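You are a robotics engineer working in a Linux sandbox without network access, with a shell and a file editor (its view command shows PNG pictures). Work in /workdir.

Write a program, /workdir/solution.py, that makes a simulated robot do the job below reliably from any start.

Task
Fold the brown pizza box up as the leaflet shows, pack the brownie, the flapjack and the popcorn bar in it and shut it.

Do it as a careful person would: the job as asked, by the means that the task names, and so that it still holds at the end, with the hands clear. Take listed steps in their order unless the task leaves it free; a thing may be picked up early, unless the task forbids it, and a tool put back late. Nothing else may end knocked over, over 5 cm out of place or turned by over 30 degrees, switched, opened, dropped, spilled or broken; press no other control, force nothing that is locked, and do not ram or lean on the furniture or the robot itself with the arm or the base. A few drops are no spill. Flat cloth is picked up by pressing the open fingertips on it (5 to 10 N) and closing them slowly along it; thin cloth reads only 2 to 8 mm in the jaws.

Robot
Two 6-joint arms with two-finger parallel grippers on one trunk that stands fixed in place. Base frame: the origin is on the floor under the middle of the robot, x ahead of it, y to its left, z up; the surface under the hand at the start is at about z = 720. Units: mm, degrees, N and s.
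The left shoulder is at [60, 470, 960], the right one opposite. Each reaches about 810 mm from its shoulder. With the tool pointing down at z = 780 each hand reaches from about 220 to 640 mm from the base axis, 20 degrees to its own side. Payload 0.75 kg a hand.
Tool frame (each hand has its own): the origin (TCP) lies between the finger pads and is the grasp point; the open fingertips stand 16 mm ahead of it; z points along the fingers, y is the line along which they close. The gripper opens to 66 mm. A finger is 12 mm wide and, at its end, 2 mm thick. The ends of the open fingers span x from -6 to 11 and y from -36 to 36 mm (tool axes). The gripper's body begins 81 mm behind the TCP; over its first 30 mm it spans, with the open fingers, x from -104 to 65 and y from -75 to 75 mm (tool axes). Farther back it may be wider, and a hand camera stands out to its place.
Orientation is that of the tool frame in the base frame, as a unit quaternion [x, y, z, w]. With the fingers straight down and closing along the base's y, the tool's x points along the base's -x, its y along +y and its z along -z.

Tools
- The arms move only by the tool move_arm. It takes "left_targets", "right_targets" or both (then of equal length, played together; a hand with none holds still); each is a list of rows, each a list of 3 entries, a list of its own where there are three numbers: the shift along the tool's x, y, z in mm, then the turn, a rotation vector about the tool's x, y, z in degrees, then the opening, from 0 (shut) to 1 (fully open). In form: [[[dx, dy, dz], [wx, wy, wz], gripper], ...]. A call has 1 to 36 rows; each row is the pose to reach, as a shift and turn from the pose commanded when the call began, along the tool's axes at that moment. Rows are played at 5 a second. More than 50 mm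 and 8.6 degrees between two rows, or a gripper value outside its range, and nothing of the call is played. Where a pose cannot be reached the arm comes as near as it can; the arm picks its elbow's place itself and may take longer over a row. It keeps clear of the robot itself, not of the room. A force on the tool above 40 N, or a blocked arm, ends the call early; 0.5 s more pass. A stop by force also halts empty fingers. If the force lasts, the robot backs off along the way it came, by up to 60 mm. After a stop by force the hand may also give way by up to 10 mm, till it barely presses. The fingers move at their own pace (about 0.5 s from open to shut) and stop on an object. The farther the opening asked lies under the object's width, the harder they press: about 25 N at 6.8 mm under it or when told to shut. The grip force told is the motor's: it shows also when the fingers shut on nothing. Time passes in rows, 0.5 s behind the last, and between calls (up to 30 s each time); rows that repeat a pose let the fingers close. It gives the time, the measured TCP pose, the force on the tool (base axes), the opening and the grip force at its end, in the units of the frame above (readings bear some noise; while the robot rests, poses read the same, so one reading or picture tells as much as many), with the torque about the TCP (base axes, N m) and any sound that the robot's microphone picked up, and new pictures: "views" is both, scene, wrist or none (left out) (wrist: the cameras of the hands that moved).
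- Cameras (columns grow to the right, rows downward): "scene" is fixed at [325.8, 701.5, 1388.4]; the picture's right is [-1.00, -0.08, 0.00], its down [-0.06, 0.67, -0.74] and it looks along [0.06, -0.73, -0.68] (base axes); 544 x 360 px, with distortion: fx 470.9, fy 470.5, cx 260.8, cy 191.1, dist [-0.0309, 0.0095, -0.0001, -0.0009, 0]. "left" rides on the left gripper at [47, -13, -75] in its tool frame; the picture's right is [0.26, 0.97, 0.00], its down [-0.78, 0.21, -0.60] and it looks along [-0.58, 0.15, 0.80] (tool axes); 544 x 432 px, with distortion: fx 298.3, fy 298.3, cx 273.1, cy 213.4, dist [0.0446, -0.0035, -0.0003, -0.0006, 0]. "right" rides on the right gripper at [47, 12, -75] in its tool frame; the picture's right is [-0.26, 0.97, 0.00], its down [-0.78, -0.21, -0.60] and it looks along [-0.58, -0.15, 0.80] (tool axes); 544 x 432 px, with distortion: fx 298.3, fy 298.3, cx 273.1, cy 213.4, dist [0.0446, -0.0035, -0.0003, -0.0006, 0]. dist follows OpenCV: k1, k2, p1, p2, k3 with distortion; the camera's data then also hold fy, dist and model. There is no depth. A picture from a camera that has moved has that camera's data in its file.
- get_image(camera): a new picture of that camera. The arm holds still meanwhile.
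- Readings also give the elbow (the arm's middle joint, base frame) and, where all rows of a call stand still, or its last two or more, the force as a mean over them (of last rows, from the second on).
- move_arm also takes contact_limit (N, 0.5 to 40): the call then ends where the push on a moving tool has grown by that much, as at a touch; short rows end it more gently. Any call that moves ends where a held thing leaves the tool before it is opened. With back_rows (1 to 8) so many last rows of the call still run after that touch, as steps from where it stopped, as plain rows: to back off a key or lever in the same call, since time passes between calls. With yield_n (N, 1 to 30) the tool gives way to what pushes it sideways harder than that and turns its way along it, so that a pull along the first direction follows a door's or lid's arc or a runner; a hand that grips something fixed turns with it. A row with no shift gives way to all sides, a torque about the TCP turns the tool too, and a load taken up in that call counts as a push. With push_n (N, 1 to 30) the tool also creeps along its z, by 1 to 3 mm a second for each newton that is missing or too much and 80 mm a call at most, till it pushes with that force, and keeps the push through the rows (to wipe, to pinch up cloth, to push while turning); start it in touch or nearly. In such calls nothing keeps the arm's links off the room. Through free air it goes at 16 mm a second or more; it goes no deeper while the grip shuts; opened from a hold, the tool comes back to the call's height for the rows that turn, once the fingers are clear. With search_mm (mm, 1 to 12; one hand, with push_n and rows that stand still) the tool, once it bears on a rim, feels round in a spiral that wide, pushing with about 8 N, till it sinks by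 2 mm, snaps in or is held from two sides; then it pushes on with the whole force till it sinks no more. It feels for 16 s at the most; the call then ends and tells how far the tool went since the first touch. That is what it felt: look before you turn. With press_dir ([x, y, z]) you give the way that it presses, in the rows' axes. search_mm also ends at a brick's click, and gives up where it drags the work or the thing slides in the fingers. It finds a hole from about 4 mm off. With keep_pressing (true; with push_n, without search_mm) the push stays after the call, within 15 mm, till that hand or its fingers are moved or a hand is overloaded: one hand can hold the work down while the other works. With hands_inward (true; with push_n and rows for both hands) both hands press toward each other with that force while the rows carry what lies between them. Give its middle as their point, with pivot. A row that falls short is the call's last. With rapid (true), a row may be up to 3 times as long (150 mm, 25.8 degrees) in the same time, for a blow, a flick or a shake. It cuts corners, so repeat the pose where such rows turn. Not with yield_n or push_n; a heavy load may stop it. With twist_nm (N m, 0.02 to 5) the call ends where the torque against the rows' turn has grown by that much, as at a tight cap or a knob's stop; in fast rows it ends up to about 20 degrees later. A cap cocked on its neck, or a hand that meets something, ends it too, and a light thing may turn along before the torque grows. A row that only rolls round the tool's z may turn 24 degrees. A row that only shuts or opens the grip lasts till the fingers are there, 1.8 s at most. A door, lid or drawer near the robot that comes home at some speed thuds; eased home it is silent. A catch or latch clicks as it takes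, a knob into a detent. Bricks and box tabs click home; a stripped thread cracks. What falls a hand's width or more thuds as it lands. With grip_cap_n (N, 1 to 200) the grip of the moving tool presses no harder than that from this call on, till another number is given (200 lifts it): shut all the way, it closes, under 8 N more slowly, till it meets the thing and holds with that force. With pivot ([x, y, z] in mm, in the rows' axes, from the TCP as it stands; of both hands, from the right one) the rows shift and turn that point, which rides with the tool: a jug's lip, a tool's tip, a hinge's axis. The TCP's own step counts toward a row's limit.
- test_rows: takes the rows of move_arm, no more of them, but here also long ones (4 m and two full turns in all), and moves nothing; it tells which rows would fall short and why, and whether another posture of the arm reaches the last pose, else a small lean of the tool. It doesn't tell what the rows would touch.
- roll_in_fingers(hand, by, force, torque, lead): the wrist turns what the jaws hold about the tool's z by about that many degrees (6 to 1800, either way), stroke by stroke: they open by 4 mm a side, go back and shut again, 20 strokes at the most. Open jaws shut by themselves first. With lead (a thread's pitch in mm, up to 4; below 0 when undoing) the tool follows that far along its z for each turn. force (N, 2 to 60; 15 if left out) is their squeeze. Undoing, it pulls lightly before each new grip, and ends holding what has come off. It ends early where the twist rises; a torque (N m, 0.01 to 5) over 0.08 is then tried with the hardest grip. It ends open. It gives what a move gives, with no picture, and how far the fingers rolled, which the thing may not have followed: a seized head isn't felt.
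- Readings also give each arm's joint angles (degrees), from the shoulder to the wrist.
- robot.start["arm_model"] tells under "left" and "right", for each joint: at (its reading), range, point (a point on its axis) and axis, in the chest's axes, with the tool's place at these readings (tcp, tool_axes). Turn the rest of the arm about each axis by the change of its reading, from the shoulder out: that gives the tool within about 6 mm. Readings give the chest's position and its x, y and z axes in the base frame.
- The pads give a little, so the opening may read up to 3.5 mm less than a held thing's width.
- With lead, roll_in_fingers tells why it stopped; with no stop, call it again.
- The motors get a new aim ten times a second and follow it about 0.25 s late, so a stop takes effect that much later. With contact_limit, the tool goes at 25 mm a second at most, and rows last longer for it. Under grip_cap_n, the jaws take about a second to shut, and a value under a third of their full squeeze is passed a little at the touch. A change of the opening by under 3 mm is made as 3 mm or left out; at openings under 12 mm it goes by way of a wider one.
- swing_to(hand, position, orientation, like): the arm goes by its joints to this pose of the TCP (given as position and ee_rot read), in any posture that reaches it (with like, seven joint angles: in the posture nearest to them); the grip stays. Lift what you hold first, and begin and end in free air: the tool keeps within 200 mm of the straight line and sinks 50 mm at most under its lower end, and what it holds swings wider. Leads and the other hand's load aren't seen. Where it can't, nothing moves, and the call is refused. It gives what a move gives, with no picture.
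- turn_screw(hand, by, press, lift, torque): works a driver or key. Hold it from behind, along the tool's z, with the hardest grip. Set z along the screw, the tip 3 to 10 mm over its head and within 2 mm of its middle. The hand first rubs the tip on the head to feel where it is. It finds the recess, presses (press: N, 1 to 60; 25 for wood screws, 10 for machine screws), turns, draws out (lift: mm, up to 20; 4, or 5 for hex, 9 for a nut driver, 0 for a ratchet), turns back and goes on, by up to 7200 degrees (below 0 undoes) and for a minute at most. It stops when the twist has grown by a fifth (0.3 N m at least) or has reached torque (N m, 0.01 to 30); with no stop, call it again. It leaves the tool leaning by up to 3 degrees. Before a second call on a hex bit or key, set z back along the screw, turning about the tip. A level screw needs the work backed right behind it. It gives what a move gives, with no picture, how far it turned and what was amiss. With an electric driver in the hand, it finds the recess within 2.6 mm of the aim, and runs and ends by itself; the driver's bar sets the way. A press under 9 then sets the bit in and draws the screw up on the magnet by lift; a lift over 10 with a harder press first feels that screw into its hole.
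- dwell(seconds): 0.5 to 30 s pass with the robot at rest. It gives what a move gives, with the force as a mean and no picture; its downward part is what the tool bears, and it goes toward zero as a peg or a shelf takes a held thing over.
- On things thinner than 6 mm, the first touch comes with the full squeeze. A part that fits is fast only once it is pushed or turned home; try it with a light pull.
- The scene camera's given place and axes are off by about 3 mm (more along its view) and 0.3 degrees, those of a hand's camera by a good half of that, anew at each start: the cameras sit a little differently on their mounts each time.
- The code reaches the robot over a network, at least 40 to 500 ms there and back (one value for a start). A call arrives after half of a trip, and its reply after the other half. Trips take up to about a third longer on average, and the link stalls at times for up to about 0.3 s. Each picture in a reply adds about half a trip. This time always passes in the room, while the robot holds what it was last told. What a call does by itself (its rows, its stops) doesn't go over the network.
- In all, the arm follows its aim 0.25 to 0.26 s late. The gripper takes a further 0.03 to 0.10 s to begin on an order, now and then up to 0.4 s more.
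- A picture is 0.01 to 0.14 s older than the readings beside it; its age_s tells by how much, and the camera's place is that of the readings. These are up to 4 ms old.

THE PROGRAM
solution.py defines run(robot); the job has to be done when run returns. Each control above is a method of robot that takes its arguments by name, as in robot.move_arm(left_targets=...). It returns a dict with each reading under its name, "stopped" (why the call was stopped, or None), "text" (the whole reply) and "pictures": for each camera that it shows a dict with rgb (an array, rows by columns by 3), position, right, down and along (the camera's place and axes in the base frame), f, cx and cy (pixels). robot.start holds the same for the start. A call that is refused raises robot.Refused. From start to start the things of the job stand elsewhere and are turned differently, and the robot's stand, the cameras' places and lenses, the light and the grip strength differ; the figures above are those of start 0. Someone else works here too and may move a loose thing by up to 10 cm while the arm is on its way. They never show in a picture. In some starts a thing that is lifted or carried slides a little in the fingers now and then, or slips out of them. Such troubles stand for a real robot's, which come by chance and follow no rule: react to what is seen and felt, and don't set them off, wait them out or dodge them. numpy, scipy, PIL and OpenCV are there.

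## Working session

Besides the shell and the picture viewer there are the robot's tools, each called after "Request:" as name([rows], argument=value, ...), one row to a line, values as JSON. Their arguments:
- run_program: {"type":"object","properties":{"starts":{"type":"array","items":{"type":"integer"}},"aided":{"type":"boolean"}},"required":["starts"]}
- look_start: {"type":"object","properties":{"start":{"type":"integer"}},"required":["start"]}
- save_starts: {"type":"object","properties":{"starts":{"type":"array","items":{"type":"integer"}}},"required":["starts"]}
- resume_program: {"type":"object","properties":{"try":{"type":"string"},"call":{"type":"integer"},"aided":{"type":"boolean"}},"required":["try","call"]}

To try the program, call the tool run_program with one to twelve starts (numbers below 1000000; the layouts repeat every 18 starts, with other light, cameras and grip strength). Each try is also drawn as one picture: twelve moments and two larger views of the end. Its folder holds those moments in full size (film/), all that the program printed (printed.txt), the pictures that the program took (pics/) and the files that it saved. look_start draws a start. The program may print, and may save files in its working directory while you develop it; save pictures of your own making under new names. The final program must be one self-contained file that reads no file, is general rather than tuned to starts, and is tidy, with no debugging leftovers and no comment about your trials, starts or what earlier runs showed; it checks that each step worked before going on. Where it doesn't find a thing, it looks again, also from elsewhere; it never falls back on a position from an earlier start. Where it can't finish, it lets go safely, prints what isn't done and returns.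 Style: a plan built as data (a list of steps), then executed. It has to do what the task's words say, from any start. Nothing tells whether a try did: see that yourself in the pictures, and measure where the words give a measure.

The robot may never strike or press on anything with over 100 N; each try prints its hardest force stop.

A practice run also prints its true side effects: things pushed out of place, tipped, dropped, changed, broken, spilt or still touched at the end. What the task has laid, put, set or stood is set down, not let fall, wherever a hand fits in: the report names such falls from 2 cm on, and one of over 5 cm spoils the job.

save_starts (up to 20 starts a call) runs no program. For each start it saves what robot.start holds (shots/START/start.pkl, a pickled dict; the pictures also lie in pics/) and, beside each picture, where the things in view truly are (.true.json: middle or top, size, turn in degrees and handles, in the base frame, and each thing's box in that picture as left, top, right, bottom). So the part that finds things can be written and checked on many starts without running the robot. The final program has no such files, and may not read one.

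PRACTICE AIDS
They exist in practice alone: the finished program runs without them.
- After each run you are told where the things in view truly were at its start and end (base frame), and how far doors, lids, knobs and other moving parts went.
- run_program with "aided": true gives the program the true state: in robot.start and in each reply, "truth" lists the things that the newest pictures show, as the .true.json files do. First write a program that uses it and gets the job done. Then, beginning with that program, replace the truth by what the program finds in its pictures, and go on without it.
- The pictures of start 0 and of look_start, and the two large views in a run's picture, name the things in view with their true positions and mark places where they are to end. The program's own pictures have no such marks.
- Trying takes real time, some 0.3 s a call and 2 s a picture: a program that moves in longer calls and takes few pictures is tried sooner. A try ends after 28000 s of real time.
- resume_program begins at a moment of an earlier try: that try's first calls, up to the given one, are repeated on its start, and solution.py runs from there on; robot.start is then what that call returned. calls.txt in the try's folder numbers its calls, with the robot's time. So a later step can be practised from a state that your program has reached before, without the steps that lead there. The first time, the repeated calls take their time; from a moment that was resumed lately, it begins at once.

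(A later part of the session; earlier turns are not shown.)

View /workdir/tmp/a.png

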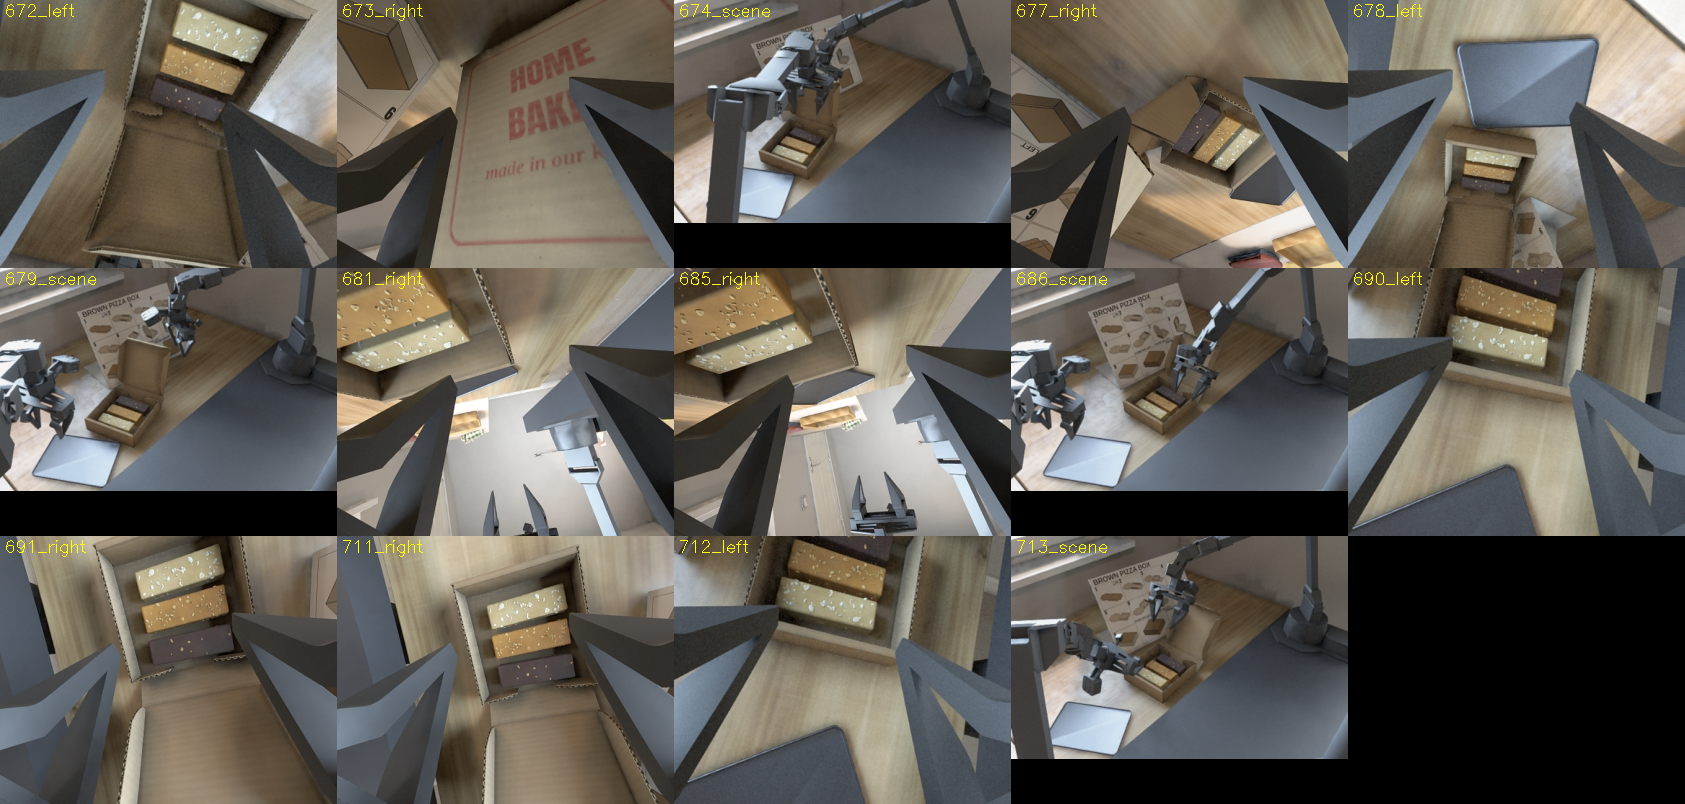

